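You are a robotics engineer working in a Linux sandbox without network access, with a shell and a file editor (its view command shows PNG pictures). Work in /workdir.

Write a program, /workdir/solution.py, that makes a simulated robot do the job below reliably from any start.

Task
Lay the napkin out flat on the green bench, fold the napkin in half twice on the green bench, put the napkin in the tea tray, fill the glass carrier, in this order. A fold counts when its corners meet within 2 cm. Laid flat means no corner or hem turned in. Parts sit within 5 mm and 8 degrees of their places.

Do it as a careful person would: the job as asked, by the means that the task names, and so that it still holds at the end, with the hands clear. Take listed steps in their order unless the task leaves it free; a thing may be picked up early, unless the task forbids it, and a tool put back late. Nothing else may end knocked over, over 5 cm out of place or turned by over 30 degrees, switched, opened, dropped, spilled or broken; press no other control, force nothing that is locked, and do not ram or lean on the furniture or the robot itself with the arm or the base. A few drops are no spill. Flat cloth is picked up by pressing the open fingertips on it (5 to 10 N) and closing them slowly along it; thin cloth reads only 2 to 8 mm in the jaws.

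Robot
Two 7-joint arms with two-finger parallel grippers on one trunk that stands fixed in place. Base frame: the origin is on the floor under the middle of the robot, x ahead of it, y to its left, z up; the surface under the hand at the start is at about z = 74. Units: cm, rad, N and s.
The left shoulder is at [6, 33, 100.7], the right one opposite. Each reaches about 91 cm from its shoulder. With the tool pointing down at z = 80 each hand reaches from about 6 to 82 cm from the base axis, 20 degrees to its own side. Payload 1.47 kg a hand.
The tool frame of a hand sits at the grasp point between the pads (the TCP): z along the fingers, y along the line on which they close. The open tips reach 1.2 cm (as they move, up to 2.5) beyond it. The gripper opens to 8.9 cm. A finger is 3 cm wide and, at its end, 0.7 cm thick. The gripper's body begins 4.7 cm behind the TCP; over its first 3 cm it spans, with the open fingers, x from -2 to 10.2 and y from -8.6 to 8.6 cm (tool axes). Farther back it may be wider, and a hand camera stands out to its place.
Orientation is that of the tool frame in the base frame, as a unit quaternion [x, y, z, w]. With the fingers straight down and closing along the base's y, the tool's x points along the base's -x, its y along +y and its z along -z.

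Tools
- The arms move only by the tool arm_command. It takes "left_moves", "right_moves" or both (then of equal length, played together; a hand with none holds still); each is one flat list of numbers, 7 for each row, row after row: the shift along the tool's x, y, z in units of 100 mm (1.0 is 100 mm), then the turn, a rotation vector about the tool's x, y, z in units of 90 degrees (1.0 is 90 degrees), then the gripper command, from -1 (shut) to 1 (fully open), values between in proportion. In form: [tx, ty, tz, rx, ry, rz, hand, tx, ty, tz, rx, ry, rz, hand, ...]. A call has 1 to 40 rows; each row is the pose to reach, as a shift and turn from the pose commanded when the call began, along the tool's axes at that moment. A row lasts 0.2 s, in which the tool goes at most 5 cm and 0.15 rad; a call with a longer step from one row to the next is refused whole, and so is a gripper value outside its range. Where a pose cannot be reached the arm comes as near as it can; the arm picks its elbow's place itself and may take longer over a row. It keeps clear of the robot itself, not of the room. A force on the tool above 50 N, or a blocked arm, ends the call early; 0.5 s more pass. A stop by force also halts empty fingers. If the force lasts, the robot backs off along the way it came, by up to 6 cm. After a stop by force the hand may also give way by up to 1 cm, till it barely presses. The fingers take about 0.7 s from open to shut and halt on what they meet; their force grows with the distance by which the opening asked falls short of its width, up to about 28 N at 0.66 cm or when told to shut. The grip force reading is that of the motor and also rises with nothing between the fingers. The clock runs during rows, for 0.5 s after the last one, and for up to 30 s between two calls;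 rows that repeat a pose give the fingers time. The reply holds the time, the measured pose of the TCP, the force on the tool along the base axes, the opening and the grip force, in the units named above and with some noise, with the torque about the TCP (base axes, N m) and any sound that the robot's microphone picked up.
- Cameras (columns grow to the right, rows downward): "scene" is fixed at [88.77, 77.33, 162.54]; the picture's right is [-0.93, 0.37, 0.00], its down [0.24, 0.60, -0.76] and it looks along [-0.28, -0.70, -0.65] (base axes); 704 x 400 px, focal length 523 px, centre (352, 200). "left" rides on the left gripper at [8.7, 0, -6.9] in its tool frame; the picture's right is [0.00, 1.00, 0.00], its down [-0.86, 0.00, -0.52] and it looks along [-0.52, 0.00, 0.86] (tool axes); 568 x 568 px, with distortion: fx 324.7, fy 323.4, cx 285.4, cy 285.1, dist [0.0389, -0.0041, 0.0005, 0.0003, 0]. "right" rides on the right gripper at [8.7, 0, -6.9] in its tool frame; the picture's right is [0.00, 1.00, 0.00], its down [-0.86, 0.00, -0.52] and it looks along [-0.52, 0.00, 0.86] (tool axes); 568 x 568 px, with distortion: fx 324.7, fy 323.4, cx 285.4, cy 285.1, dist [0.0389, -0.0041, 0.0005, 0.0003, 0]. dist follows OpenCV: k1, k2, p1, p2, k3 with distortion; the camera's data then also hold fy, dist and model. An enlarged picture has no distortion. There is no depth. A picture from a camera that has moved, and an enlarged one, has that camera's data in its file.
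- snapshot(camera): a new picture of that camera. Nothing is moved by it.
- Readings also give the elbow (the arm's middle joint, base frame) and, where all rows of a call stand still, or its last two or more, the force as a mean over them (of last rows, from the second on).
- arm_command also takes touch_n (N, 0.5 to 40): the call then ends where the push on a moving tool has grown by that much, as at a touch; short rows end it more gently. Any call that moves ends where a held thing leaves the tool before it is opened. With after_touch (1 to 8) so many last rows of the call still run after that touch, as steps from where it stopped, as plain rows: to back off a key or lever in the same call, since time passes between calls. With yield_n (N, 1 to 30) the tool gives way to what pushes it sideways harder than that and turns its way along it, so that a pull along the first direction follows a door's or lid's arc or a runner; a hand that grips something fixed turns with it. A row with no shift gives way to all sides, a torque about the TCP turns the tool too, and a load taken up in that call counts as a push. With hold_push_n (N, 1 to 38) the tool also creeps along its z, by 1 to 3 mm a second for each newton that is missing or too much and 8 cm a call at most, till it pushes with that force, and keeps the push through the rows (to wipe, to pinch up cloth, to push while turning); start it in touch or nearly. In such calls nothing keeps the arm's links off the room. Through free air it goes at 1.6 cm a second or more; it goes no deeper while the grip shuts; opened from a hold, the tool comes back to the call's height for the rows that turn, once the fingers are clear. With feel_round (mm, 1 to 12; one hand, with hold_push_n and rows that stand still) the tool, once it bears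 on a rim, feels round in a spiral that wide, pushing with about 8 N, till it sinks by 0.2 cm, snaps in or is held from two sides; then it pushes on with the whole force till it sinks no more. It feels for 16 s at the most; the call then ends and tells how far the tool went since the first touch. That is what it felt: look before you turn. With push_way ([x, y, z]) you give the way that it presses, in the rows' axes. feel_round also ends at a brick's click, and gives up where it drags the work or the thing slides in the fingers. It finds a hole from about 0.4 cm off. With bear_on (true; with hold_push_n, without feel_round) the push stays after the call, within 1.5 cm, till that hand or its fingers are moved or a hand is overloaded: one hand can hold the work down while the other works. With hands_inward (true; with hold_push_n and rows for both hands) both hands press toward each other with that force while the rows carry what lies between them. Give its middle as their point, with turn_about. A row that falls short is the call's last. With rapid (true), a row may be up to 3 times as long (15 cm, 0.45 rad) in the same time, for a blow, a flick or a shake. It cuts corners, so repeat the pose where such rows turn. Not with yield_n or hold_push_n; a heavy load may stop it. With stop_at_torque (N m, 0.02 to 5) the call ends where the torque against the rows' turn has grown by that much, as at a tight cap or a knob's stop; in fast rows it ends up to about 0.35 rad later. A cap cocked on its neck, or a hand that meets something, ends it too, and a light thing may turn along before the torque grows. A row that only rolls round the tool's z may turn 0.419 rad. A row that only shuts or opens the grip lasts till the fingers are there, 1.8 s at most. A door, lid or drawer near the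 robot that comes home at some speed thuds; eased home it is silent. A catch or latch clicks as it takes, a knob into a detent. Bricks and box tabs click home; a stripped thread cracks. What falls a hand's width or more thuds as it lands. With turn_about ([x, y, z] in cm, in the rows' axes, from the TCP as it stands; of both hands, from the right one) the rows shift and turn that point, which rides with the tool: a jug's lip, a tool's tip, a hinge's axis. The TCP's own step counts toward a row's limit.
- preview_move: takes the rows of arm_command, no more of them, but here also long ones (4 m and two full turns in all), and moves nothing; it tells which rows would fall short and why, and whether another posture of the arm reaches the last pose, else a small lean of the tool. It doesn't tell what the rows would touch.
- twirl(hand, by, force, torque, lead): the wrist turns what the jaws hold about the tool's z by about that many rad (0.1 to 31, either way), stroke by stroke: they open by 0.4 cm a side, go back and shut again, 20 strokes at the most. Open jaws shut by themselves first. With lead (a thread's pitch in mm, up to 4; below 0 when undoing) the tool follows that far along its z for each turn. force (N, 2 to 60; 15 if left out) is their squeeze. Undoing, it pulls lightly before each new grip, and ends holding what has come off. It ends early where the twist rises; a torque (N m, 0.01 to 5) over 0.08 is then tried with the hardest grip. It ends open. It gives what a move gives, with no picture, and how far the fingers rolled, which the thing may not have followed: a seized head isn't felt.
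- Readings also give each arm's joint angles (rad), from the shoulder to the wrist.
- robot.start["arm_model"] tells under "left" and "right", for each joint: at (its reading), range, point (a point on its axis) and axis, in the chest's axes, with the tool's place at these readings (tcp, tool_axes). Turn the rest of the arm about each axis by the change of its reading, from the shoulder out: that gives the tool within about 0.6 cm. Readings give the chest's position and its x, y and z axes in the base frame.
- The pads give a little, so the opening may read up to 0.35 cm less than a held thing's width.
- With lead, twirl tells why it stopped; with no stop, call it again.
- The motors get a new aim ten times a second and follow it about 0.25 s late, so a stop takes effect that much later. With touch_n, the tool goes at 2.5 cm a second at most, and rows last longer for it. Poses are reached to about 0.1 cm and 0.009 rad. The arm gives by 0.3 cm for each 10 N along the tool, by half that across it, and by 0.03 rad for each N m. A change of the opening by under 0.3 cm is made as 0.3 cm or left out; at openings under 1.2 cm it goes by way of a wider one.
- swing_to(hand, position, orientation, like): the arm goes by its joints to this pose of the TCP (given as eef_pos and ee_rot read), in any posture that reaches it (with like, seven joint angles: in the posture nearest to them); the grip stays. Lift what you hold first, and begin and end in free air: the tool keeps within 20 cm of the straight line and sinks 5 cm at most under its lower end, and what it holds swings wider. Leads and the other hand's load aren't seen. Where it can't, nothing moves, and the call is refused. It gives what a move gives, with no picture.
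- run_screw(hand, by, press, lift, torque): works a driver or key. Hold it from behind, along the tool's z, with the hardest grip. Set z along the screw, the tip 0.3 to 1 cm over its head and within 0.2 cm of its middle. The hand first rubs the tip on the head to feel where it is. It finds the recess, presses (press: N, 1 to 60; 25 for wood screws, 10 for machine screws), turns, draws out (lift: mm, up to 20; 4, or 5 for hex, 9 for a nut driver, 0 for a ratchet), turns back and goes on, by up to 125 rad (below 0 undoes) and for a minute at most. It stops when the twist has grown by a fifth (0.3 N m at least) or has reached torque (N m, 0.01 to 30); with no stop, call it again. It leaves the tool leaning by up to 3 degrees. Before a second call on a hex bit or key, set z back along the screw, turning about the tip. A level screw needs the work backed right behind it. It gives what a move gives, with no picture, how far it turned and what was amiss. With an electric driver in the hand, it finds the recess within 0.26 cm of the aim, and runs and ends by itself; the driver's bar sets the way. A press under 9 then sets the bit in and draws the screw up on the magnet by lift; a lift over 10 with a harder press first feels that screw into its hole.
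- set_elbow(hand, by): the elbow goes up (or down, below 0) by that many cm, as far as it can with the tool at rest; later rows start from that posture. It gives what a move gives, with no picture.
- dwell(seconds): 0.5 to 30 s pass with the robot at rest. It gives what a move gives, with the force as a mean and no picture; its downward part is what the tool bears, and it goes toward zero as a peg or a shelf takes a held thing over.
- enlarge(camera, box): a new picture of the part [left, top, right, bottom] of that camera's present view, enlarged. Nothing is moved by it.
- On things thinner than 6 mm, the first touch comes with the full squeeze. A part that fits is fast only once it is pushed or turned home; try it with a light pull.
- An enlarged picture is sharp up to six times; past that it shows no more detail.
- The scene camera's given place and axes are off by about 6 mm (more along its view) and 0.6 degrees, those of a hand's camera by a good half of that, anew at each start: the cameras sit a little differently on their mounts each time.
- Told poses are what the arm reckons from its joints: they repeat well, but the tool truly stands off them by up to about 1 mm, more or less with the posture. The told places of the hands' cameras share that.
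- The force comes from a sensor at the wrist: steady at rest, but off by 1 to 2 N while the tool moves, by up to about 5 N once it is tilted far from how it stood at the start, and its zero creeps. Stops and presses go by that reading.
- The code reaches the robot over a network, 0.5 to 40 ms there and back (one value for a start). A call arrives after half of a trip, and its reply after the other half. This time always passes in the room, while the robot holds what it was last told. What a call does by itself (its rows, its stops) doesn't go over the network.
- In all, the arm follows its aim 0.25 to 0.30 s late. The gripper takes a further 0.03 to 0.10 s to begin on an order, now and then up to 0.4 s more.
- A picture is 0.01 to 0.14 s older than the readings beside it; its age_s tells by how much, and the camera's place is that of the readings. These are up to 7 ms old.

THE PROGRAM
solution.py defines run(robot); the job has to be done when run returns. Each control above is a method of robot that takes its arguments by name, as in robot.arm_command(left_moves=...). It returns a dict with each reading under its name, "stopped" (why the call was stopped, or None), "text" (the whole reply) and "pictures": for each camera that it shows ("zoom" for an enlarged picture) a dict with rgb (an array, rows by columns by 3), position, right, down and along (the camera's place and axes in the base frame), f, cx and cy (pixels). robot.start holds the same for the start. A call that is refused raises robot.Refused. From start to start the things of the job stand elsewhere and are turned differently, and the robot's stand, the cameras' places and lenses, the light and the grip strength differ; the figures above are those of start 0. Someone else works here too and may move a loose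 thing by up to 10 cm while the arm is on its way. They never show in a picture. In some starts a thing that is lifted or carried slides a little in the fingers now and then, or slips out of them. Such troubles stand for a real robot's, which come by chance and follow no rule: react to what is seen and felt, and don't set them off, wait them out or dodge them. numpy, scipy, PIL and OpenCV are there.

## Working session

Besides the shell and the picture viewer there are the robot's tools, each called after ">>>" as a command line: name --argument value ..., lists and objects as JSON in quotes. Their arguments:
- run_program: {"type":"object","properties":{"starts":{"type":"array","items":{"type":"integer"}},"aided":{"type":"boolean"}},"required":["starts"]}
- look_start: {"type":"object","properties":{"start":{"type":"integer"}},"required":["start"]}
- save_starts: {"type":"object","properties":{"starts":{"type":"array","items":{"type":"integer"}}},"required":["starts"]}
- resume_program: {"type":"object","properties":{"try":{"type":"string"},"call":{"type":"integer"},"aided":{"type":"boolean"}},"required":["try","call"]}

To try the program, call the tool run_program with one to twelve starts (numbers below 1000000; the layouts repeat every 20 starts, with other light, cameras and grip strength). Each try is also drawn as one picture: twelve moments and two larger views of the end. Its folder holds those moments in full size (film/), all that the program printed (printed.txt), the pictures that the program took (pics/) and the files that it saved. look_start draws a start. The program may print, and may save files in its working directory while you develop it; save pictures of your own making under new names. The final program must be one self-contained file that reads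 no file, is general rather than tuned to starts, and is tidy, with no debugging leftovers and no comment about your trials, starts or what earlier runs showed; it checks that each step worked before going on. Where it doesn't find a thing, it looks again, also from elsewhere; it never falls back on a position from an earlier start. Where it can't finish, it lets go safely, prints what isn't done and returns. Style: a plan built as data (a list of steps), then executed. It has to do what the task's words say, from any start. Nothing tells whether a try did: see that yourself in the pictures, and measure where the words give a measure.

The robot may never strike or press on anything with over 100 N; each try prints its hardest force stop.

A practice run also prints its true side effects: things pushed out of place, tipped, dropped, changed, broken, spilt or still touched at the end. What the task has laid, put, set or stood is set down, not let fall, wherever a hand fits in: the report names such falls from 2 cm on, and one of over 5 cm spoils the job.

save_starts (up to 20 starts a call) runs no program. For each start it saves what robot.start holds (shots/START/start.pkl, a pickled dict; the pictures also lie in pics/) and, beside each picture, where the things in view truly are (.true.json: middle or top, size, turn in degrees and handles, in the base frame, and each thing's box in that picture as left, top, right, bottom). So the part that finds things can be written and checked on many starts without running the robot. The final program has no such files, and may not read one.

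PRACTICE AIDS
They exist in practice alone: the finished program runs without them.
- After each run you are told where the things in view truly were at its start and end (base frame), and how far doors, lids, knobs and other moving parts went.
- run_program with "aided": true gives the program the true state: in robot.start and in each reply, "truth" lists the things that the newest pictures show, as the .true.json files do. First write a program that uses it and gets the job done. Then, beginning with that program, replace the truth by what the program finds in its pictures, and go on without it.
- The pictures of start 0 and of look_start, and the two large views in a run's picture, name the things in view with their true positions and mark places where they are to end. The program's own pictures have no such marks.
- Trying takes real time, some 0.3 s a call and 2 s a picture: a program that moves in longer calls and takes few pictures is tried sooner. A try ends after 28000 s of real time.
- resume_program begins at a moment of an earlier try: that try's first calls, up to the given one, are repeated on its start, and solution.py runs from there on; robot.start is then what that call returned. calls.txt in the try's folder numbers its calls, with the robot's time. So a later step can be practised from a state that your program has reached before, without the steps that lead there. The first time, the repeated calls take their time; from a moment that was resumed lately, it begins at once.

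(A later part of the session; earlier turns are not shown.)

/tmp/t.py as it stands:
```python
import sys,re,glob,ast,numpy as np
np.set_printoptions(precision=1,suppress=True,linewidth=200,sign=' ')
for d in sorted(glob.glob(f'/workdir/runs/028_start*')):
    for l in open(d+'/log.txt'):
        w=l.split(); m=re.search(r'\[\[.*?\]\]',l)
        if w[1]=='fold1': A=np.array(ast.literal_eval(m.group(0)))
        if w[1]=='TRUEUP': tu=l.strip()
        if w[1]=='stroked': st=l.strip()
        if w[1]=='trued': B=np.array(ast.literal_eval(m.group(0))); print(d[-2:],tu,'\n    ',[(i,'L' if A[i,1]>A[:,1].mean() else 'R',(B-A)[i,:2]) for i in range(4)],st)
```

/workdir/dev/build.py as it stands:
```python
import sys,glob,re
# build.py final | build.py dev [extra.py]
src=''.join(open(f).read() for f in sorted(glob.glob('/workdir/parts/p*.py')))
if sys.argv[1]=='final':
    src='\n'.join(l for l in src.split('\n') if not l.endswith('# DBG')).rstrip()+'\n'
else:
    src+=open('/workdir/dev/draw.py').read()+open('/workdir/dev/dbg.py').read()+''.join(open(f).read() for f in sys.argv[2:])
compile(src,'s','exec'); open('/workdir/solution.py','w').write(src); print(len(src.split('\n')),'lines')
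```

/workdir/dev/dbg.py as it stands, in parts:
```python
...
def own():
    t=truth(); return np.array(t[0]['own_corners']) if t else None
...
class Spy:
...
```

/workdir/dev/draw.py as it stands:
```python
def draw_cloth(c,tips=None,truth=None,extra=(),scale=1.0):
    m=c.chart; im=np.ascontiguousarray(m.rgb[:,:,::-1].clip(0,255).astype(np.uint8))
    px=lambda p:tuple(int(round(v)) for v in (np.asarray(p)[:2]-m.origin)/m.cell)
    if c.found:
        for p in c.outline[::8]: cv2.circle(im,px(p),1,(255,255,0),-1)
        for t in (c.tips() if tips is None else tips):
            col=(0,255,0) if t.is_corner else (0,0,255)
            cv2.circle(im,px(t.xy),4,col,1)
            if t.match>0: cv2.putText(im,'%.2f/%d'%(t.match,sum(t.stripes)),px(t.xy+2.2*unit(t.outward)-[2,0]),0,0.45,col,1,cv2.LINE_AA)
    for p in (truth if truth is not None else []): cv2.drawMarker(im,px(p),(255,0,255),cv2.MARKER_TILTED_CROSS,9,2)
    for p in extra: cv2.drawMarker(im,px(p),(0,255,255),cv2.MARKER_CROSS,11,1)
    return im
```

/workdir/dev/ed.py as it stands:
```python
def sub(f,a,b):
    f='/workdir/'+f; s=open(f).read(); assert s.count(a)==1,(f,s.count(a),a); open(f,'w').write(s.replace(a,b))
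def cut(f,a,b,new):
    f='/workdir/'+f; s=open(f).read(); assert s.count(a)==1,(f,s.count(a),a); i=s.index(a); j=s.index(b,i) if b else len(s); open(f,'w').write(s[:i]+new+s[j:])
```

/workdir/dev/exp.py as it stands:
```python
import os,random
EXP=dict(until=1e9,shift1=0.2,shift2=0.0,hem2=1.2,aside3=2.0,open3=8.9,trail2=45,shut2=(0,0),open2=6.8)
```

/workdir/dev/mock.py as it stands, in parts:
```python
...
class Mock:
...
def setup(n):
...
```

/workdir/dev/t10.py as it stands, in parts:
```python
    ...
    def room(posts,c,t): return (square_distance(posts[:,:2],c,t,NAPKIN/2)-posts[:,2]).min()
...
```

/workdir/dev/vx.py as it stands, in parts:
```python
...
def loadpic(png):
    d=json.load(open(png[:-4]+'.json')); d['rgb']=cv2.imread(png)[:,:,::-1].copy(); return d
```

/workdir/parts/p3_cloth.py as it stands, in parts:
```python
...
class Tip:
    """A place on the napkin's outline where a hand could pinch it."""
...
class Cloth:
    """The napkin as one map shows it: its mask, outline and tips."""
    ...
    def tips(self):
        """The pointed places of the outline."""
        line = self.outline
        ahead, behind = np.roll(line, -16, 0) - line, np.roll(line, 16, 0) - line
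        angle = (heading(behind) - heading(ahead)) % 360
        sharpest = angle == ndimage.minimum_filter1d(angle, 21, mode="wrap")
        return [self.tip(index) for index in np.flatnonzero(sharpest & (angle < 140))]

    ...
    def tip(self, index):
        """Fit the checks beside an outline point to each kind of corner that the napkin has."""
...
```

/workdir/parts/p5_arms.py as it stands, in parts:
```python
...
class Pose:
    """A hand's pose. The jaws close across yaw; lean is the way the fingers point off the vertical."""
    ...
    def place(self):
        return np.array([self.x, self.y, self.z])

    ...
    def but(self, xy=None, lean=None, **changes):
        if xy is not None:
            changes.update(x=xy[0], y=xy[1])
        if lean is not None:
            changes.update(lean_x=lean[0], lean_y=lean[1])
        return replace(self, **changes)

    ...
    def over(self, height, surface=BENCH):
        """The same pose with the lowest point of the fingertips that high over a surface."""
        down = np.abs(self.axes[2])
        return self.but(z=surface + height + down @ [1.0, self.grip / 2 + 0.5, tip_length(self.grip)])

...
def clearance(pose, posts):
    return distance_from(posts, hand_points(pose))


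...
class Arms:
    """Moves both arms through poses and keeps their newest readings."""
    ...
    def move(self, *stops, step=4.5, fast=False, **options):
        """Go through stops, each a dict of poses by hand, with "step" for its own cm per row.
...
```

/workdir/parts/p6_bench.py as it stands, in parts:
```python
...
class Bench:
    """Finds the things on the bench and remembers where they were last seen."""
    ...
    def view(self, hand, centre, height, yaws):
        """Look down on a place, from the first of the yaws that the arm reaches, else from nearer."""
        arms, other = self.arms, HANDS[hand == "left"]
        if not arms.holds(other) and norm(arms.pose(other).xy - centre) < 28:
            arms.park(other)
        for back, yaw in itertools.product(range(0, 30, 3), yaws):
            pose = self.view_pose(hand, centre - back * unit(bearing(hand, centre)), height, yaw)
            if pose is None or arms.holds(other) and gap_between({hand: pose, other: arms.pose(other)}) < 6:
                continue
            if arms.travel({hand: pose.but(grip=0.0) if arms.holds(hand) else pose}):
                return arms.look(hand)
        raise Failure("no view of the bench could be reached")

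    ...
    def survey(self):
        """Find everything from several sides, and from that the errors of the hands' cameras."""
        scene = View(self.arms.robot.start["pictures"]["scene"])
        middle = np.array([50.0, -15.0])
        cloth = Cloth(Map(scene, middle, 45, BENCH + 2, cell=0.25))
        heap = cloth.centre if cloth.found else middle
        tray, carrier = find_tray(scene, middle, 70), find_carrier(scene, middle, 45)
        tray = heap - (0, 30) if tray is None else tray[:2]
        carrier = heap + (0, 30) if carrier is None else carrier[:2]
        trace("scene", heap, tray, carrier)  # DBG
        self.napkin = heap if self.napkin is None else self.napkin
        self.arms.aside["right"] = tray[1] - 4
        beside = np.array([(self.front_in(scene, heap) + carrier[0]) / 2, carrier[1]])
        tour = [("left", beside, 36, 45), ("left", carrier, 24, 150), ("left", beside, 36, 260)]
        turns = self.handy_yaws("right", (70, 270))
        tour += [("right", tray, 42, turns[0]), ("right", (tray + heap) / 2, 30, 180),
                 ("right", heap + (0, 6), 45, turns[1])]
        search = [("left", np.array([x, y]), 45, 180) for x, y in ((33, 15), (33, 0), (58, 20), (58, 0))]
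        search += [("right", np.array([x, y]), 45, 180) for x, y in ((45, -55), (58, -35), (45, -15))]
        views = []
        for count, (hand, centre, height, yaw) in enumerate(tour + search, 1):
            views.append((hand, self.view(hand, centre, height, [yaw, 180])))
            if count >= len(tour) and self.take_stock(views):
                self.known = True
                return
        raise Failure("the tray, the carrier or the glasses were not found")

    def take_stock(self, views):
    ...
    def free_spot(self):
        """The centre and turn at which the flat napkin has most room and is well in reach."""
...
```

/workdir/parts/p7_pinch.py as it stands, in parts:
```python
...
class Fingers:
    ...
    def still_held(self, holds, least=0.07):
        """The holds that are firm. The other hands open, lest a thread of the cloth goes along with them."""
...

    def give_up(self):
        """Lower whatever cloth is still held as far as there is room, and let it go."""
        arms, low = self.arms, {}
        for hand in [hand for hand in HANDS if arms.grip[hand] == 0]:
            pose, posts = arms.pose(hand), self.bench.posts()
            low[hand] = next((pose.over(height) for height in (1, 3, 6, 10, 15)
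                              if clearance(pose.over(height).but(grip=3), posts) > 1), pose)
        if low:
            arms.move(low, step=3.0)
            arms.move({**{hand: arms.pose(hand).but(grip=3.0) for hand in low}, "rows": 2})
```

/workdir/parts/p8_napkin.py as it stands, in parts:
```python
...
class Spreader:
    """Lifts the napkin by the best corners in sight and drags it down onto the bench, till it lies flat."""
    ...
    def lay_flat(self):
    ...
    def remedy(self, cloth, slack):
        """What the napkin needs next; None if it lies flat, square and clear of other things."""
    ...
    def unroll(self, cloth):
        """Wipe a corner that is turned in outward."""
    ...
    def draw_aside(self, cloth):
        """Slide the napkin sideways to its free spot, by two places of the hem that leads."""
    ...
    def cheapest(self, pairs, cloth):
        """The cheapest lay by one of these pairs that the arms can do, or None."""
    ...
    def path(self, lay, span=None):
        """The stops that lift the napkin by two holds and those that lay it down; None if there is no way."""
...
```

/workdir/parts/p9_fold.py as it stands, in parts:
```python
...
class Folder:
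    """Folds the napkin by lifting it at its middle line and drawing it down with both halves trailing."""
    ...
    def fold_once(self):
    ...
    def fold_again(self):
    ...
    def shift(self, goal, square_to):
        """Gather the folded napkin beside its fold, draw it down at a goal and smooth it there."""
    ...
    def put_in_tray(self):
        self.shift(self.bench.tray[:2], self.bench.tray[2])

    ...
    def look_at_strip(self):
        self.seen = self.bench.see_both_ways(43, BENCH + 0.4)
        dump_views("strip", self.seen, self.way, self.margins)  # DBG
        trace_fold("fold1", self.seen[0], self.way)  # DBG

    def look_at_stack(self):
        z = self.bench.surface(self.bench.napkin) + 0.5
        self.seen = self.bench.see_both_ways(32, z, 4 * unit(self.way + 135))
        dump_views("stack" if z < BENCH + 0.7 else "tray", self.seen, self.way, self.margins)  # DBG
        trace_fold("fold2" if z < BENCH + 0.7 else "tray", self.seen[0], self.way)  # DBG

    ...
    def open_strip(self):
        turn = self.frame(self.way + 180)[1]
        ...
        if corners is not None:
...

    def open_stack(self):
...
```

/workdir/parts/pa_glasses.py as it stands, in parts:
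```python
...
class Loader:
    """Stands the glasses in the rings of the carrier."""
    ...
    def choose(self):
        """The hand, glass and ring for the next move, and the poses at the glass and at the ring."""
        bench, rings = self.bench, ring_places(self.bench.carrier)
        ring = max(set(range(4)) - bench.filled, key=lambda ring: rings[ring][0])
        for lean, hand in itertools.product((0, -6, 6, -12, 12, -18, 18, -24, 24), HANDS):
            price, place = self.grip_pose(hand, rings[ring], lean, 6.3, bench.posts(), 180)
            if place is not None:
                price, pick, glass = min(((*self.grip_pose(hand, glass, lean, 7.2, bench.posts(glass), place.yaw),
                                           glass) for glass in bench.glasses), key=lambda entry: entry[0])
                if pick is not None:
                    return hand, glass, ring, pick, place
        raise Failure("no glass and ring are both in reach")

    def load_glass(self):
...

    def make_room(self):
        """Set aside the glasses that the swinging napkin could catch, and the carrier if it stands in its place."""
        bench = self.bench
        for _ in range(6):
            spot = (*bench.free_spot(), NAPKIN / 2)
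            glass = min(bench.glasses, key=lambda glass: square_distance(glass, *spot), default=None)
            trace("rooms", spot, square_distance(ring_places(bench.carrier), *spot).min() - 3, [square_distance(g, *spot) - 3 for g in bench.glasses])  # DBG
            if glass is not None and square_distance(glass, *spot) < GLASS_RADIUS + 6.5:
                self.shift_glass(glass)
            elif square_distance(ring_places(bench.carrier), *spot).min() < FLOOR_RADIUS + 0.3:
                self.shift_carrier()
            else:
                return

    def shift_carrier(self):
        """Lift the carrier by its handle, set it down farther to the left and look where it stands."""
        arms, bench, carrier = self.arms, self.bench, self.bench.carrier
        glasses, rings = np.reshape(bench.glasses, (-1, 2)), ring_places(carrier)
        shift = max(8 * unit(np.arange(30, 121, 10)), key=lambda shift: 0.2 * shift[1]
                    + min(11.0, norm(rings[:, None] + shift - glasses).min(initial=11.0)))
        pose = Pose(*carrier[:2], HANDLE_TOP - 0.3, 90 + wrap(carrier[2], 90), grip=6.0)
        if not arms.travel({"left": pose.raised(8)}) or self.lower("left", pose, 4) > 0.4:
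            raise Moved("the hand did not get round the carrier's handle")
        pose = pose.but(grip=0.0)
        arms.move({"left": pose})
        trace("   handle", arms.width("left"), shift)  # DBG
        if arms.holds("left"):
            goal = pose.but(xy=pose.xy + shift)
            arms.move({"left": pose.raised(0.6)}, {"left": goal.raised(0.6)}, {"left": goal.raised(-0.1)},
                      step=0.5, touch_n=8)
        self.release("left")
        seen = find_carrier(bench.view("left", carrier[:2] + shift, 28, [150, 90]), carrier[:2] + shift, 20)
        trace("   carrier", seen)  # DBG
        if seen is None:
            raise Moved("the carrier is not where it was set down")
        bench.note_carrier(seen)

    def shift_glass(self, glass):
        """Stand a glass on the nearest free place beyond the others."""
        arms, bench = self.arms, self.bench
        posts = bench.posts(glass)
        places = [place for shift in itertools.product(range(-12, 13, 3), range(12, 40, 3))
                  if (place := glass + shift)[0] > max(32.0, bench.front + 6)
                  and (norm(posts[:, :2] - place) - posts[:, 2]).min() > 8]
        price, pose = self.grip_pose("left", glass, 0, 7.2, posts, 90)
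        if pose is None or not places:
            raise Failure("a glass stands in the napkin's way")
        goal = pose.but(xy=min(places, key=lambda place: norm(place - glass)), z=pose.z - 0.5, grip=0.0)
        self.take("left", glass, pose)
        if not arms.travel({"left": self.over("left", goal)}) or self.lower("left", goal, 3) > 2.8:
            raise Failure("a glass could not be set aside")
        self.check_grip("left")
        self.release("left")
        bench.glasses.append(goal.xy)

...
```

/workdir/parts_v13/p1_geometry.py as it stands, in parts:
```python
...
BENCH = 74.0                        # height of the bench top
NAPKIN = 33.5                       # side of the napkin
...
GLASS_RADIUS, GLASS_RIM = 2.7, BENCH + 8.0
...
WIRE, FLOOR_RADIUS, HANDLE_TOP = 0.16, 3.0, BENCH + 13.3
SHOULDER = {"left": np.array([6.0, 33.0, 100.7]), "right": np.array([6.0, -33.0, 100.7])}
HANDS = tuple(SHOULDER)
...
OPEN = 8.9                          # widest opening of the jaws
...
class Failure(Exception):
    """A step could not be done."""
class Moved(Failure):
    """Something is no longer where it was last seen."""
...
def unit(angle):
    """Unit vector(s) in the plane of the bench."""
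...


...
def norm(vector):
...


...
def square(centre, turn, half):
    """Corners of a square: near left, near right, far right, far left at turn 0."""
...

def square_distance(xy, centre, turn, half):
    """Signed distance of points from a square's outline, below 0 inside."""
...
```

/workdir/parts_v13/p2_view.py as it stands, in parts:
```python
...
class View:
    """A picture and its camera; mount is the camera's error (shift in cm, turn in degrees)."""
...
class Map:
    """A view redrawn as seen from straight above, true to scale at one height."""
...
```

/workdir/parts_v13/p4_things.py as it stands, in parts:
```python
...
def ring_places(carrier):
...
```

```bash
cd /workdir && cat > /tmp/e2.py <<'EOF'
exec(open('/workdir/dev/ed.py').read())
cut('parts/p7_pinch.py','    def give_up(self):',None,'''    def give_up(self):
        """Lower whatever cloth is still held as far as there is room, and let it go."""
        arms, low = self.arms, {}
        for hand in filter(arms.holds, HANDS):
            pose, posts = arms.pose(hand), self.bench.posts()
            low[hand] = next((pose.over(height) for height in (1, 3, 6, 10, 15)
                              if clearance(pose.over(height).but(grip=3), posts) > 1), pose)
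        if low:
            arms.move(low, step=3.0)
        self.still_held(dict.fromkeys(HANDS), least=OPEN)


''')
EOF
python3 /tmp/e2.py; sed -i 's/^EXP=.*/EXP=dict(until=1e9)/' dev/exp.py; python3 dev/build.py dev dev/exp.py && cat > dev/t12.py <<'EOF'
exec(open('/workdir/dev/mock.py').read())
import time
trace_gaps=trace_fold=dump_views=trace_truth=lambda *a:None
def trace(*a):
    if 'no route' in a[0] or 'wipe' in a[0] or 'stroke ' in a[0]+' ' and V: print('   ',*a)
V=0
Mock.set_elbow=lambda s,**k:s.r
class C:
    def __init__(s,mid,turn): s.centre=mid; s.t=turn; s.area=33.5**2; s.k=0
    def frame(s,way): return s.centre,s.t,np.array([33.5,33.5])
    def worst_corner(s): return Tip(None,None,due=square(s.centre,s.t,NAPKIN/2)[s.k],missing=1.5)
for n in map(int,sys.argv[1].split(',')) if len(sys.argv)>1 else range(20):
    r,arms,b=setup(n); S=Spreader(arms,b); L=Loader(arms,b); arms.aside['right']=b.tray[1]-4; arms.raise_elbows=lambda:0
    def lays():
        S.centre,S.turn=c,t=b.free_spot(); out=[]; P=b.posts()
        K=square(c,t,NAPKIN/2); tips=[Tip(K[i],(t+270+90*i,t+90*i),match=1.0,missing=0.) for i in range(4)]
        for a,bb in ((0,1),(3,2)):
            lay=S.cheapest([(0,tips[a],tips[bb])],C(c,t))
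            if lay:
                d=S.path(lay)[1][-1]; out.append((round(lay.cost,1),lay.way,round(np.mean([p.tip[:2] for p in d.values()],0)@unit(t+90)-c@unit(t+90),1)))
            else: out.append(None)
        return c,t,round((square_distance(P[:,:2],c,t,NAPKIN/2)-P[:,2]).min(),1),out
    print(n,*lays())
    def take(hand,glass,pose): b.glasses=[o for o in b.glasses if o is not glass]; r.thick=5.4
    L.take=take; L.lower=lambda *a:0; rel=L.release
    def release(h): r.thick=0; rel(h)
    L.release=release; g0=np.array(b.glasses)
    try: L.make_room()
    except Failure as e: print('FAIL',e)
    print('  ',*lays(),[g.round().tolist() for g in b.glasses if norm(g-g0).min()>0.1])
    if len(sys.argv)>2:
        cl=C(S.centre,S.turn)
        for cl.k in range(4): S.unroll(cl)
        V=1; S.draw_aside(C(S.centre-(0,3),S.turn)); S.draw_aside(C(S.centre+(0,3),S.turn)); V=0
EOF
(python3 dev/t12.py 0,2,7,11,14,17 1 > /tmp/a.txt 2>&1 & python3 dev/t12.py 1,3,4,5,6,8,9,10,12,13,15,16,18,19 > /tmp/b.txt 2>&1; wait); cat /tmp/a.txt /tmp/b.txt | cut -c1-200 | sed 's/np.float64//g'
```

```text
2180 lines
Traceback (most recent call last):
  File "/workdir/dev/t12.py", line 23, in <module>
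    print(n,*lays())
             ~~~~^^
  File "/workdir/dev/t12.py", line 20, in lays
    d=S.path(lay)[1][-1]; out.append((round(lay.cost,1),lay.way,round(np.mean([p.tip[:2] for p in d.values()],0)@unit(t+90)-c@unit(t+90),1)))
                                                                               ^^^^^
AttributeError: 'float' object has no attribute 'tip'
Traceback (most recent call last):
  File "/workdir/dev/t12.py", line 23, in <module>
    print(n,*lays())
             ~~~~^^
  File "/workdir/dev/t12.py", line 20, in lays
    d=S.path(lay)[1][-1]; out.append((round(lay.cost,1),lay.way,round(np.mean([p.tip[:2] for p in d.values()],0)@unit(t+90)-c@unit(t+90),1)))
                                                                               ^^^^^
AttributeError: 'float' object has no attribute 'tip'
```

```bash
cd /workdir && sed -i 's/for p in d.values()/for p in (d["left"],d["right"])/' dev/t12.py; (python3 dev/t12.py 0,2,7,11,14,17 1 > /tmp/a.txt 2>&1 & python3 dev/t12.py 1,3,4,5,6,8,9,10,12,13,15,16,18,19 > /tmp/b.txt 2>&1; wait); cat /tmp/a.txt /tmp/b.txt | sed 's/np.float64//g' | cut -c1-200
```

```text
0 [ 50.05 -19.4 ] 0.0 0.5 [((5.7), (180.0), (1.4)), ((0.5), (0.0), (0.0))]
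   [ 50.05 -17.15] 0.0 2.7 [((2.7), (180.0), (0.0)), ((0.2), (0.0), (0.0))] [[46.0, 22.0], [37.0, 28.0]]
       wipe right [ 35.63  -2.73  75.99 225.    -0.    -0.     6.6 ] 135.0
       wipe right [ 35.63 -31.57  75.99 135.    -0.     0.     6.6 ] -135.00000000000003
       wipe right [ 64.47 -31.57  75.99 225.    -0.    -0.     6.6 ] -45.000000000000014
       wipe right [ 64.47  -2.73  75.99 135.    -0.     0.     6.6 ] 45.0
       stroke {'left': (array([0., 3.]), array([150.,  -0.,   0.]))}
       stroke {'left': (array([0., 3.]), array([150.,  -0.,   0.]))}
       stroke {'right': (array([ 0., -3.]), array([150.,  -0.,   0.]))}
       stroke {'right': (array([ 0., -3.]), array([150.,  -0.,   0.]))}
2 [ 48.75 -13.35] 6.0 0.7 [((5.8), (186.0), (1.5)), ((0.3), (6.0), (0.0))]
   [ 48.75 -11.85] -2.0 2.0 [((2.7), (178.0), (0.0)), ((0.2), (-2.0), (0.0))] [[38.0, 28.0], [32.0, 39.0]]
       wipe right [ 34.85   3.06  75.99 223.    -0.    -0.     6.6 ] 133.0
       wipe right [ 33.84 -25.75  75.99 133.    -0.     0.     6.6 ] -137.00000000000003
       wipe right [ 62.65 -26.76  75.99 223.    -0.    -0.     6.6 ] -46.99999999999999
       wipe right [ 63.66   2.05  75.99 133.    -0.     0.     6.6 ] 43.0
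       stroke {'left': (array([0.1, 3. ]), array([150.,  -0.,   0.]))}
       stroke {'left': (array([0.1, 3. ]), array([150.,  -0.,   0.]))}
       stroke {'right': (array([-0.1, -3. ]), array([150.,  -0.,   0.]))}
       stroke {'right': (array([-0.1, -3. ]), array([150.,  -0.,   0.]))}
7 [ 48.75 -27.7 ] 0.0 0.1 [((10.2), (180.0), (0.0)), ((1.2), (0.0), (0.0))]
   [ 48.75 -25.2 ] 0.0 2.6 [((2.6), (180.0), (0.0)), ((0.9), (0.0), (0.0))] [[36.0, 14.0], [34.0, 26.0]]
       wipe right [ 34.33 -10.78  75.99 225.    -0.    -0.     6.6 ] 135.0
       wipe right [ 34.33 -39.62  75.99 135.    -0.     0.     6.6 ] -135.00000000000003
       wipe right [ 63.17 -39.62  75.99 225.    -0.    -0.     6.6 ] -45.000000000000014
       wipe right [ 63.17 -10.78  75.99 135.    -0.     0.     6.6 ] 45.0
       stroke {'left': (array([0., 3.]), array([150.  ,   6.06,  -3.5 ]))}
       stroke {'left': (array([0., 3.]), array([150.,  -0.,   0.]))}
       stroke {'right': (array([ 0., -3.]), array([150.,  -0.,   0.]))}
       stroke {'right': (array([ 0., -3.]), array([150.,  -0.,   0.]))}
11 [ 50.05 -16.95] 0.0 0.1 [((5.7), (180.0), (1.4)), ((1.6), (0.0), (-1.5))]
   [ 50.05 -16.45] -2.0 0.3 [((2.7), (178.0), (0.0)), ((4.9), (-2.0), (1.4))] [[48.0, 25.0], [36.0, 25.0]]
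       wipe right [ 36.15  -1.54  75.99 223.    -0.    -0.     6.6 ] 133.0
       wipe right [ 35.14 -30.35  75.99 133.    -0.     0.     6.6 ] -137.0
       wipe right [ 63.95 -31.36  75.99 223.    -0.    -0.     6.6 ] -47.0
       wipe right [ 65.13  -2.72  76.1  133.    -4.77   5.12   6.6 ] 43.0
       stroke {'left': (array([0.1, 3. ]), array([150.,  -0.,   0.]))}
       stroke {'left': (array([0.1, 3. ]), array([150.,  -0.,   0.]))}
       stroke {'right': (array([-0.1, -3. ]), array([150.,  -0.,   0.]))}
       stroke {'right': (array([-0.1, -3. ]), array([150.,  -0.,   0.]))}
14 [ 50.25 -27.05] 0.0 1.1 [((6.8), (180.0), (1.5)), ((1.2), (0.0), (0.0))]
   [ 48.75 -26.8 ] -2.0 1.3 [((2.7), (178.0), (0.0)), ((1.2), (-2.0), (0.0))] [[37.0, 16.0], [32.0, 26.0]]
       wipe right [ 34.85 -11.89  75.99 223.    -0.    -0.     6.6 ] 133.0
       wipe right [ 33.84 -40.7   75.99 133.    -0.     0.     6.6 ] -137.00000000000003
       wipe right [ 62.65 -41.71  75.99 223.    -0.    -0.     6.6 ] -47.0
       wipe right [ 63.66 -12.9   75.99 133.    -0.     0.     6.6 ] 43.0
       stroke {'left': (array([0.1, 3. ]), array([150.  ,   6.06,  -3.5 ]))}
       stroke {'left': (array([0.1, 3. ]), array([150.,  -0.,   0.]))}
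       stroke {'right': (array([-0.1, -3. ]), array([150.,  -0.,   0.]))}
       stroke {'right': (array([-0.1, -3. ]), array([150.,  -0.,   0.]))}
17 [ 48.75 -12.95] 0.0 0.1 [((6.1), (180.0), (1.5)), ((0.2), (0.0), (0.0))]
   [ 48.75 -12.95] -6.0 0.7 [((2.7), (174.0), (0.0)), ((0.2), (-6.0), (-0.0))] [[49.0, 29.0], [35.0, 32.0]]
       wipe right [ 35.92   2.89  75.99 219.    -0.    -0.     6.6 ] 129.0
       wipe right [ 32.91 -25.78  75.99 129.    -0.     0.     6.6 ] -140.99999999999997
       wipe right [ 61.58 -28.79  75.99 219.    -0.    -0.     6.6 ] -50.99999999999999
       wipe right [ 64.59  -0.12  75.99 129.    -0.     0.     6.6 ] 38.99999999999999
       stroke {'left': (array([0.31, 2.97]), array([150.,  -0.,   0.]))}
       stroke {'left': (array([0.31, 2.97]), array([150.,  -0.,   0.]))}
       stroke {'right': (array([-0.31, -2.97]), array([150.,  -0.,   0.]))}
       stroke {'right': (array([-0.31, -2.97]), array([150.,  -0.,   0.]))}
1 [ 50.05 -14.  ] 8.0 1.8 [((3.5), (188.0), (-0.0)), ((0.7), (8.0), (0.0))]
   [ 50.05 -12.5 ] 0.0 2.8 [((2.6), (180.0), (0.0)), ((0.2), (0.0), (0.0))] [[37.0, 30.0], [52.0, 30.0]]
3 [ 48.75 -20.45] 0.0 3.0 [((2.7), (180.0), (0.0)), ((0.5), (0.0), (0.0))]
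   [ 48.75 -20.45] 0.0 3.0 [((2.7), (180.0), (0.0)), ((0.5), (0.0), (0.0))] [[35.0, 24.0], [49.0, 23.0]]
4 [ 48.75 -24.85] 0.0 2.4 [((5.7), (180.0), (1.5)), ((0.8), (0.0), (0.0))]
   [ 48.75 -24.1 ] 0.0 3.1 [((2.7), (180.0), (0.0)), ((0.8), (0.0), (0.0))] [[34.0, 21.0], [46.0, 22.0]]
5 [ 48.75 -14.75] 0.0 3.0 [((2.7), (180.0), (0.0)), ((0.2), (0.0), (0.0))]
   [ 48.75 -14.75] 0.0 3.0 [((2.7), (180.0), (0.0)), ((0.2), (0.0), (0.0))] [[35.0, 31.0], [49.0, 28.0]]
6 [ 50.05 -29.55] 0.0 1.2 [((4.0), (180.0), (0.0)), ((2.0), (0.0), (0.0))]
   [ 50.05 -29.55] 0.0 1.2 [((2.6), (180.0), (0.0)), ((2.0), (0.0), (0.0))] [[39.0, 14.0], [57.0, 13.0]]
8 [ 48.75 -19.45] 0.0 0.6 [((7.2), (180.0), (1.9)), ((0.5), (0.0), (0.0))]
   [ 48.75 -19.45] 0.0 0.6 [((4.0), (180.0), (0.0)), ((0.5), (0.0), (0.0))] [[33.0, 23.0], [39.0, 32.0]]
9 [ 48.75 -24.15] 0.0 0.8 [((4.2), (180.0), (0.5)), ((0.9), (0.0), (0.0))]
   [ 48.75 -24.15] 0.0 0.8 [((4.0), (180.0), (0.5)), ((0.9), (0.0), (0.0))] [[40.0, 18.0], [35.0, 28.0]]
10 [ 48.75 -14.65] 0.0 0.8 [((5.7), (180.0), (1.4)), ((0.2), (0.0), (0.0))]
   [ 48.75 -14.65] 0.0 0.8 [((2.7), (180.0), (0.0)), ((0.2), (0.0), (0.0))] [[36.0, 28.0], [44.0, 36.0]]
12 [ 50.05 -14.9 ] 0.0 0.9 [((3.0), (180.0), (0.0)), ((1.4), (0.0), (0.0))]
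   [ 50.05 -14.9 ] 0.0 0.9 [((2.7), (180.0), (0.0)), ((1.4), (0.0), (0.0))] [[40.0, 32.0], [56.0, 27.0]]
13 [ 48.75 -14.35] 0.0 1.4 [((6.4), (180.0), (1.4)), ((0.2), (0.0), (0.0))]
   [ 48.75 -12.1 ] -2.0 4.1 [((2.7), (178.0), (0.0)), ((0.2), (-2.0), (0.0))] [[38.0, 31.0], [34.0, 44.0]]
15 [ 51.75 -14.05] -2.0 2.2 [((3.9), (178.0), (0.0)), ((0.5), (-2.0), (0.0))]
   [ 48.75 -13.55] 0.0 2.2 [((2.7), (180.0), (0.0)), ((0.2), (0.0), (0.0))] [[35.0, 31.0], [48.0, 31.0]]
16 [ 50.05 -13.35] -2.0 1.0 [((5.8), (178.0), (1.4)), ((1.6), (-2.0), (-1.0))]
   [ 50.05 -13.1 ] -8.0 1.5 [((2.7), (172.0), (-0.0)), ((1.6), (-8.0), (0.0))] [[37.0, 30.0], [54.0, 27.0]]
18 [ 50.05 -15.4 ] 0.0 1.3 [((5.7), (180.0), (1.4)), ((0.2), (0.0), (0.0))]
   [ 50.05 -14.65] 0.0 2.1 [((2.7), (180.0), (0.0)), ((1.2), (0.0), (0.0))] [[39.0, 30.0], [53.0, 30.0]]
19 [ 48.75 -31.7 ] 0.0 3.0 [((2.6), (180.0), (0.0)), ((1.6), (0.0), (0.0))]
   [ 48.75 -31.45] 0.0 3.2 [((2.6), (180.0), (0.0)), ((1.6), (0.0), (0.0))] [[41.0, 12.0], [35.0, 23.0]]
```

```bash
cd /workdir && cat > /tmp/e3.py <<'EOF'
exec(open('/workdir/dev/ed.py').read())
sub('parts/pa_glasses.py','''itertools.product(range(-12, 13, 3), range(12, 40, 3))
                  if (place := glass + shift)[0] > max(32.0, bench.front + 6)
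''','''itertools.product(range(-12, 25, 2), range(12, 40, 2))
                  if (place := glass + shift)[0] > bench.front + 6 and 40 < norm(place - SHOULDER["left"][:2]) < 60
''')
cut('parts/pa_glasses.py','''            trace("rooms", spot''','''    def shift_carrier''','''            room = square_distance(ring_places(bench.carrier), *spot).min() - FLOOR_RADIUS
            trace("rooms", spot, room, [square_distance(g, *spot) - 3 for g in bench.glasses])  # DBG
            if glass is not None and square_distance(glass, *spot) < GLASS_RADIUS + 6.5:
                self.shift_glass(glass)
            elif room < 2.1:
                self.shift_carrier(min(8.0, 2 * (2.9 - room)))
            else:
                return

''')
sub('parts/pa_glasses.py','def shift_carrier(self):','def shift_carrier(self, length):')
cut('parts/pa_glasses.py','''        shift = max(8 * unit(''','''        pose = Pose(*carrier[:2], HANDLE''','''        shift = max(length * unit(np.arange(30, 121, 10)), key=lambda shift: 0.3 * shift[1]
                    + min(8.5, norm(rings[:, None] + shift - glasses).min(initial=8.5)))
''')
sub('parts/pa_glasses.py','if it stands in its place.','if it leaves no room.')
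EOF
python3 /tmp/e3.py; python3 dev/build.py dev dev/exp.py; cat > dev/t13.py <<'EOF'
exec(open('/workdir/dev/mock.py').read())
trace_gaps=trace_fold=dump_views=trace_truth=lambda *a:None
def trace(*a):
    if 'no route' in a[0] or 'handle' in a[0]: print('   ',*a)
Mock.set_elbow=lambda s,**k:s.r
for n in map(int,sys.argv[1].split(',')):
    r,arms,b=setup(n); L=Loader(arms,b); arms.aside['right']=b.tray[1]-4; arms.raise_elbows=lambda:0
    arms.look=lambda h:None; c0=b.carrier.copy()
    find_glasses=lambda v,near,half:[near]
    find_carrier=lambda v,near,half:np.array([*near,b.carrier[2]])
    def lower(hand,pose,touch): arms.move({hand:pose}); r.thick=5.4; return 0
    L.lower=lower; rel=L.release
    def release(h): r.thick=0; rel(h)
    L.release=release; g0=np.array(b.glasses)
    try:
        L.make_room(); c,t=b.free_spot(); P=b.posts()
        print(n,c,t,round((square_distance(P[:,:2],c,t,NAPKIN/2)-P[:,2]).min(),1),b.carrier-c0,[g.round().tolist() for g in b.glasses if norm(g-g0).min()>0.1],'t %.0f'%r.t)
        for k in range(4): L.load_glass()
    except Failure as e: print(n,'FAIL',e)
EOF
(python3 dev/t13.py 0,1,2,3,4,5,6,7,8,9 > /tmp/a.txt 2>&1 & python3 dev/t13.py 10,11,12,13,14,15,16,17,18,19 > /tmp/b.txt 2>&1; wait); cat /tmp/a.txt /tmp/b.txt | sed 's/np.float64//g' | cut -c1-200
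```

```text
2181 lines
0 [ 50.05 -17.15] 0.0 2.7 [0. 0. 0.] [[46.0, 23.0], [57.0, 26.0]] t 24
1 [ 50.05 -12.5 ] 0.0 2.8 [0. 0. 0.] [[47.0, 30.0], [60.0, 29.0]] t 25
2 [ 48.75 -11.85] -2.0 2.0 [0. 0. 0.] [[48.0, 29.0], [46.0, 40.0]] t 26
3 [ 48.75 -20.45] 0.0 3.0 [0. 0. 0.] [[47.0, 23.0], [59.0, 23.0]] t 24
4 [ 48.75 -24.1 ] 0.0 3.1 [0. 0. 0.] [[45.0, 21.0], [58.0, 21.0]] t 24
5 [ 48.75 -14.75] 0.0 3.0 [0. 0. 0.] [[49.0, 28.0], [61.0, 28.0]] t 25
6 [ 50.05 -29.55] 0.0 1.2 [0. 0. 0.] [[41.0, 13.0], [58.0, 11.0]] t 25
7 [ 48.75 -25.2 ] 0.0 2.6 [0. 0. 0.] [[44.0, 19.0], [52.0, 27.0]] t 24
       handle 5.4 [1.05 2.88]
8 [ 48.75 -17.95] 0.0 2.1 [1.05 2.88 0.  ] [[46.0, 22.0], [47.0, 32.0]] t 34
       handle 5.4 [0.   2.27]
9 [ 48.75 -22.9 ] 0.0 2.0 [0.   2.27 0.  ] [[45.0, 16.0], [46.0, 28.0]] t 35
       handle 5.4 [0.   2.49]
10 [ 48.75 -13.4 ] 0.0 2.0 [0.   2.49 0.  ] [[52.0, 27.0], [46.0, 38.0]] t 35
       handle 5.4 [0.   3.67]
11 [ 50.05 -14.95] 0.0 2.1 [0.   3.67 0.  ] [[48.0, 24.0], [60.0, 24.0]] t 35
       handle 5.4 [0.   2.25]
12 [ 50.05 -13.65] 0.0 2.1 [0.   2.25 0.  ] [[56.0, 26.0], [47.0, 33.0]] t 34
13 [ 48.75 -12.1 ] -2.0 4.1 [0. 0. 0.] [[46.0, 31.0], [46.0, 42.0]] t 26
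13 FAIL no view of the bench could be reached
       handle 5.4 [0.  1.7]
14 [ 48.75 -26.05] 0.0 2.1 [0.  1.7 0. ] [[45.0, 14.0], [49.0, 25.0]] t 33
15 [ 48.75 -13.55] 0.0 2.2 [0. 0. 0.] [[48.0, 29.0], [60.0, 30.0]] t 25
16 [ 50.05 -13.1 ] -8.0 1.5 [0. 0. 0.] [[47.0, 31.0], [58.0, 27.0]] t 23
       handle 5.4 [0.47 2.69]
17 [ 48.75 -11.45] -4.0 2.0 [0.47 2.69 0.  ] [[50.0, 28.0], [46.0, 38.0]] t 36
18 [ 50.05 -14.65] 0.0 2.1 [0. 0. 0.] [[47.0, 30.0], [59.0, 29.0]] t 25
19 [ 48.75 -31.45] 0.0 3.2 [0. 0. 0.] [[41.0, 11.0], [52.0, 11.0]] t 24
```

```bash
cd /workdir && sed 's/    except Failure as e: print(n,.FAIL.,e)/    except Failure as e: import traceback; traceback.print_exc(); print(b.glasses,b.carrier,arms.pose("left"),arms.pose("right"))/; s/.handle. in a\[0\]/"glass" in a[0]/' dev/t13.py > /tmp/t.py; python3 /tmp/t.py 13 2>&1 | cut -c1-400
```

```text
Traceback (most recent call last):
  File "/tmp/t.py", line 18, in <module>
    for k in range(4): L.load_glass()
                       ~~~~~~~~~~~~^^
  File "<string>", line 1919, in load_glass
  File "<string>", line 1993, in take
  File "<string>", line 970, in view
Failure: no view of the bench could be reached
13 [ 48.75 -12.1 ] -2.0 4.1 [0. 0. 0.] [[46.0, 31.0], [46.0, 42.0]] t 26
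    glass left [29.8 20. ] 0 [ 29.8   20.    81.4  193.36  -0.    -0.     7.2 ] [ 56.64  19.67  81.4  195.26  -0.    -0.     6.3 ]
[array([29.8, 20. ]), array([38.8, 18.1]), array([46.3, 31.4]), array([46.5, 42.1])] [52.6 16.4 -6. ] Pose(x=np.float64(46.5), y=np.float64(42.1), z=np.float64(99.4), yaw=np.float64(90.10142320071827), lean_x=np.float64(-4.575075935986381e-15), lean_y=np.float64(2.746841813064145e-15), grip=np.float64(6.3)) Pose(x=np.float64(38.0), y=np.float64(-50.6), z=np.float64(102.0), yaw=np.float64(270.0), l
```

```bash
cd /workdir && cat > /tmp/e4.py <<'EOF'
exec(open('/workdir/dev/ed.py').read())
sub('parts/p6_bench.py','itertools.product(range(0, 30, 3), yaws)','itertools.product(sorted(range(27, -13, -3), key=abs), yaws)')
sub('parts/p6_bench.py','from the first of the yaws that the arm reaches, else from nearer.','from the first of the yaws that the arm reaches, else from nearby.')
sub('parts/p6_bench.py','''        raise Failure("the tray, the carrier or the glasses were not found")
''','''        if self.tray is None:
            raise Failure("the tray or the carrier was not found")
        self.known = True
''')
sub('parts/pa_glasses.py','''        bench, rings = self.bench, ring_places(self.bench.carrier)
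''','''        bench, rings = self.bench, ring_places(self.bench.carrier)
        if not bench.glasses:
            raise Moved("no glass was found standing on the bench")
''')
EOF
python3 /tmp/e4.py; cat > dev/x22.py <<'EOF'
def gap_now(n):
    C=own(); return np.sort(norm(C[:,None]-C)[np.triu_indices(4,1)])[n]
def run(robot):
    global LEAD
    v=int(os.getcwd().split('start')[-1]); robot=Spy(robot); rnd=random.Random(v); EXP['until']=430
    arms=Arms(robot); bench=Bench(arms); S=Spreader(arms,bench); F=Folder(arms,bench,S); L=Loader(arms,bench); fails=0
    while fails<6 and DBG['t']<EXP['until']:
        try:
            if not bench.known: bench.survey()
            LEAD=(0.25,rnd.choice([-0.15,0.1])); EXP.update(shift1=LEAD[0],shift2=LEAD[1]); trace('EXP',EXP)
            L.make_room(); S.lay_flat(); trace('DONE lay_flat'); trace('FLAT',0,own().tolist())
            F.fold_once(); F.look_at_strip()
            if gap_now(1)>2.0 and DBG['t']<300: trace('UNFOLD strip'); F.open_strip(); continue
            F.fold_again(); F.look_at_stack()
            if gap_now(5)<3.0: F.put_in_tray(); F.look_at_stack()
            if DBG['t']>EXP['until']-90: break
            trace('UNFOLD stack'); F.open_stack()
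        except Failure as e:
            trace('FAIL',e); fails+=1; L.give_up(); S.fingers.give_up(); S.held={}
            if isinstance(e,Moved): bench.known=False
        except Exception as e:
            import traceback; trace('FAIL EXC',traceback.format_exc()); fails+=3; S.fingers.give_up(); S.held={}
EOF
python3 dev/build.py dev dev/exp.py; python3 dev/t13.py 13,2,5,10 | cut -c1-200; python3 dev/t11.py 8,14 | cut -c1-200; cat dev/vx.py | head -20; cat > dev/t14.py <<'EOF'
exec(open('/workdir/dev/mock.py').read())
trace_gaps=trace_fold=dump_views=trace_truth=lambda *a:None
Mock.set_elbow=lambda s,**k:s.r
r,arms,b=setup(8); S=Spreader(arms,b); S.centre,S.turn=b.free_spot(); arms.raise_elbows=lambda:0
for f in sorted(glob.glob('/workdir/runs/074_start108/pics/*right.png'))[8:24]:
    v=View(loadpic(f))
    if v.place[2]<110: continue
    c=Cloth(Map(v,(50,-19),28,BENCH+0.2),20)
    if not c.found: continue
    for S.touches in ([],[S.square_up]):
        m=S.remedy(c,0.9); print(f[-16:],c.area,m and m.__name__)
    if m and m!=S.lay_anew: m(c)
EOF
python3 dev/t14.py | cut -c1-200
```

```text
2185 lines
13 [ 48.75 -12.1 ] -2.0 4.1 [0. 0. 0.] [[46.0, 31.0], [46.0, 42.0]] t 26
2 [ 48.75 -11.85] -2.0 2.0 [0. 0. 0.] [[48.0, 29.0], [46.0, 40.0]] t 26
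5 [ 48.75 -14.75] 0.0 3.0 [0. 0. 0.] [[49.0, 28.0], [61.0, 28.0]] t 25
       handle 5.4 [0.   2.49]
10 [ 48.75 -13.4 ] 0.0 2.0 [0.   2.49 0.  ] [[52.0, 27.0], [46.0, 38.0]] t 35
8 [ 48.75 -19.45] 0.0
       runway (np.float64(0.233233925779507), array([ 34.75, -18.95])) [ 34.75 -19.45]
     fold1 worst [1.3 6.1]
    holds 1.7920803746329277 0.0 hem {'left': (array([49.83, -2.2 ]), 1.0, (0, 0), array([180.,  -0.,   0.]), 810), 'right': (array([ 49.83, -35.7 ]), 1.0, (0, 0), array([180.,  -0.,   0.]), 630)} {'l
     open strip worst [0.4 9. ]
       runway (np.float64(0.14999999999999947), array([ 41.92, -25.95])) [ 41.92 -25.95]
     fold2 worst [1.4 3. ]
    holds 3.6278149145202208 0.0 hem {'left': (array([ 49.62, -13.28]), 1.0, (0, 0), array([180.,  -0.,  -0.]), 810), 'right': (array([ 43.52, -35.78]), 1.0, (0, 0), array([180.,  -0.,   0.]), 630)} {
     open stack worst [2.3 3.9]
     tray worst [1.8 9. ]
     tray again worst [1.8 9. ]
     back worst [2.7 9. ]
14 [ 50.25 -27.05] 0.0
       runway (np.float64(0.46436644273229677), array([ 36.25, -27.55])) [ 36.25 -27.05]
     fold1 worst [1.2 6.1]
    holds 3.7482501157568295 0.0 hem {'left': (array([ 51.33, -10.8 ]), 1.0, (0, 0), array([180.,  -0.,   0.]), 810), 'right': (array([ 51.33, -44.3 ]), 1.0, (0, 0), array([90., -0.,  0.]), 720)} {'le
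      (out of model reach) left [ 64.81 -13.35  77.32 180.    14.    -0.     0.  ]
      (out of model reach) left [ 64.81 -13.35  76.82 180.    14.    -0.     0.  ]
     open strip worst [0.7 9. ]
       runway (np.float64(0.0), array([ 43.42, -34.55])) [ 43.42 -34.55]
     fold2 worst [1.1 1. ]
    holds 4.327814914520222 0.0 hem {'left': (array([ 51.12, -21.87]), 1.0, (0, 0), array([180.,  14.,  -0.]), 810), 'right': (array([ 45.03, -44.38]), 1.0, (0, 0), array([180.,   0.,   0.]), 630)} {'
     open stack worst [1.2 4.1]
     tray worst [1.8 9. ]
     tray again worst [1.8 9. ]
     back worst [2.7 9. ]
import json,cv2,numpy as np,pickle,sys
sys.path.insert(0,'/workdir/dev')
from mont import mont
def loadpic(png):
    d=json.load(open(png[:-4]+'.json')); d['rgb']=cv2.imread(png)[:,:,::-1].copy(); return d
cs/067_right.png 633.1100000000001 lay_anew
cs/067_right.png 633.1100000000001 lay_anew
   worst [61.85 -2.23] 0.31566006020761184 False
cs/089_right.png 1039.2700000000002 square_up
   worst [61.85 -2.23] 0.31566006020761184 False
cs/089_right.png 1039.2700000000002 lay_anew
   worst [67.94 -1.45] 1.2761272387368205 True
cs/107_right.png 1114.0400000000002 unroll
   worst [67.94 -1.45] 1.2761272387368205 True
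cs/107_right.png 1114.0400000000002 unroll
   wipe right [ 65.64  -3.49  76.11 131.61  -0.     0.     6.15] 41.60901614315063
   worst [65.73 -1.14] 1.0672325763511326 True
cs/127_right.png 1086.4600000000003 unroll
   worst [65.73 -1.14] 1.0672325763511326 True
cs/127_right.png 1086.4600000000003 unroll
   wipe right [ 63.8   -3.26  76.19 137.68  -0.     0.     5.73] 47.675445937857084
   worst [66.65 -1.54] 1.2738078584335195 True
cs/147_right.png 1110.2400000000002 unroll
   worst [66.65 -1.54] 1.2738078584335195 True
cs/147_right.png 1110.2400000000002 unroll
   wipe right [ 64.45  -3.68  76.11 134.25  -0.     0.     6.15] 44.246987819056656
   worst [67.29 -2.35] 1.431412841134701 True
cs/162_right.png 1127.5000000000002 unroll
   worst [67.29 -2.35] 1.431412841134701 True
cs/162_right.png 1127.5000000000002 unroll
   wipe right [ 64.87  -4.49  76.03 131.32  -0.     0.     6.46] 41.32200598512942
   worst [66.22 -1.01] 2.5007880221669168 True
cs/181_right.png 1077.5500000000002 unroll
   worst [66.22 -1.01] 2.5007880221669168 True
cs/181_right.png 1077.5500000000002 unroll
   wipe right [ 63.33  -4.2   75.32 137.73  -0.     0.     8.6 ] 47.72976401339262
   worst [66.84 -4.65] 1.361475956977173 True
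cs/197_right.png 1104.7500000000002 unroll
   worst [66.84 -4.65] 1.361475956977173 True
cs/197_right.png 1104.7500000000002 unroll
   wipe right [ 64.38  -6.64  76.06 128.97  -0.     0.     6.32] 38.967513947531955
   worst [68.23 -2.38] 1.0630293174963585 True
cs/216_right.png 1078.4500000000003 unroll
   worst [68.23 -2.38] 1.0630293174963585 True
cs/216_right.png 1078.4500000000003 unroll
   wipe right [ 66.1   -4.29  76.2  131.96  -0.     0.     5.73] 41.963775131107184
   worst [67.68 -4.22] 1.344730726193797 True
cs/231_right.png 1114.5800000000002 unroll
   worst [67.68 -4.22] 1.344730726193797 True
cs/231_right.png 1114.5800000000002 unroll
   wipe right [ 65.24  -6.2   76.07 129.11  -0.     0.     6.29] 39.106079583822066
```

```bash
cd /workdir && cp -r parts parts_v14 && python3 dev/build.py dev dev/exp.py dev/x22.py
```

```text
2207 lines
```

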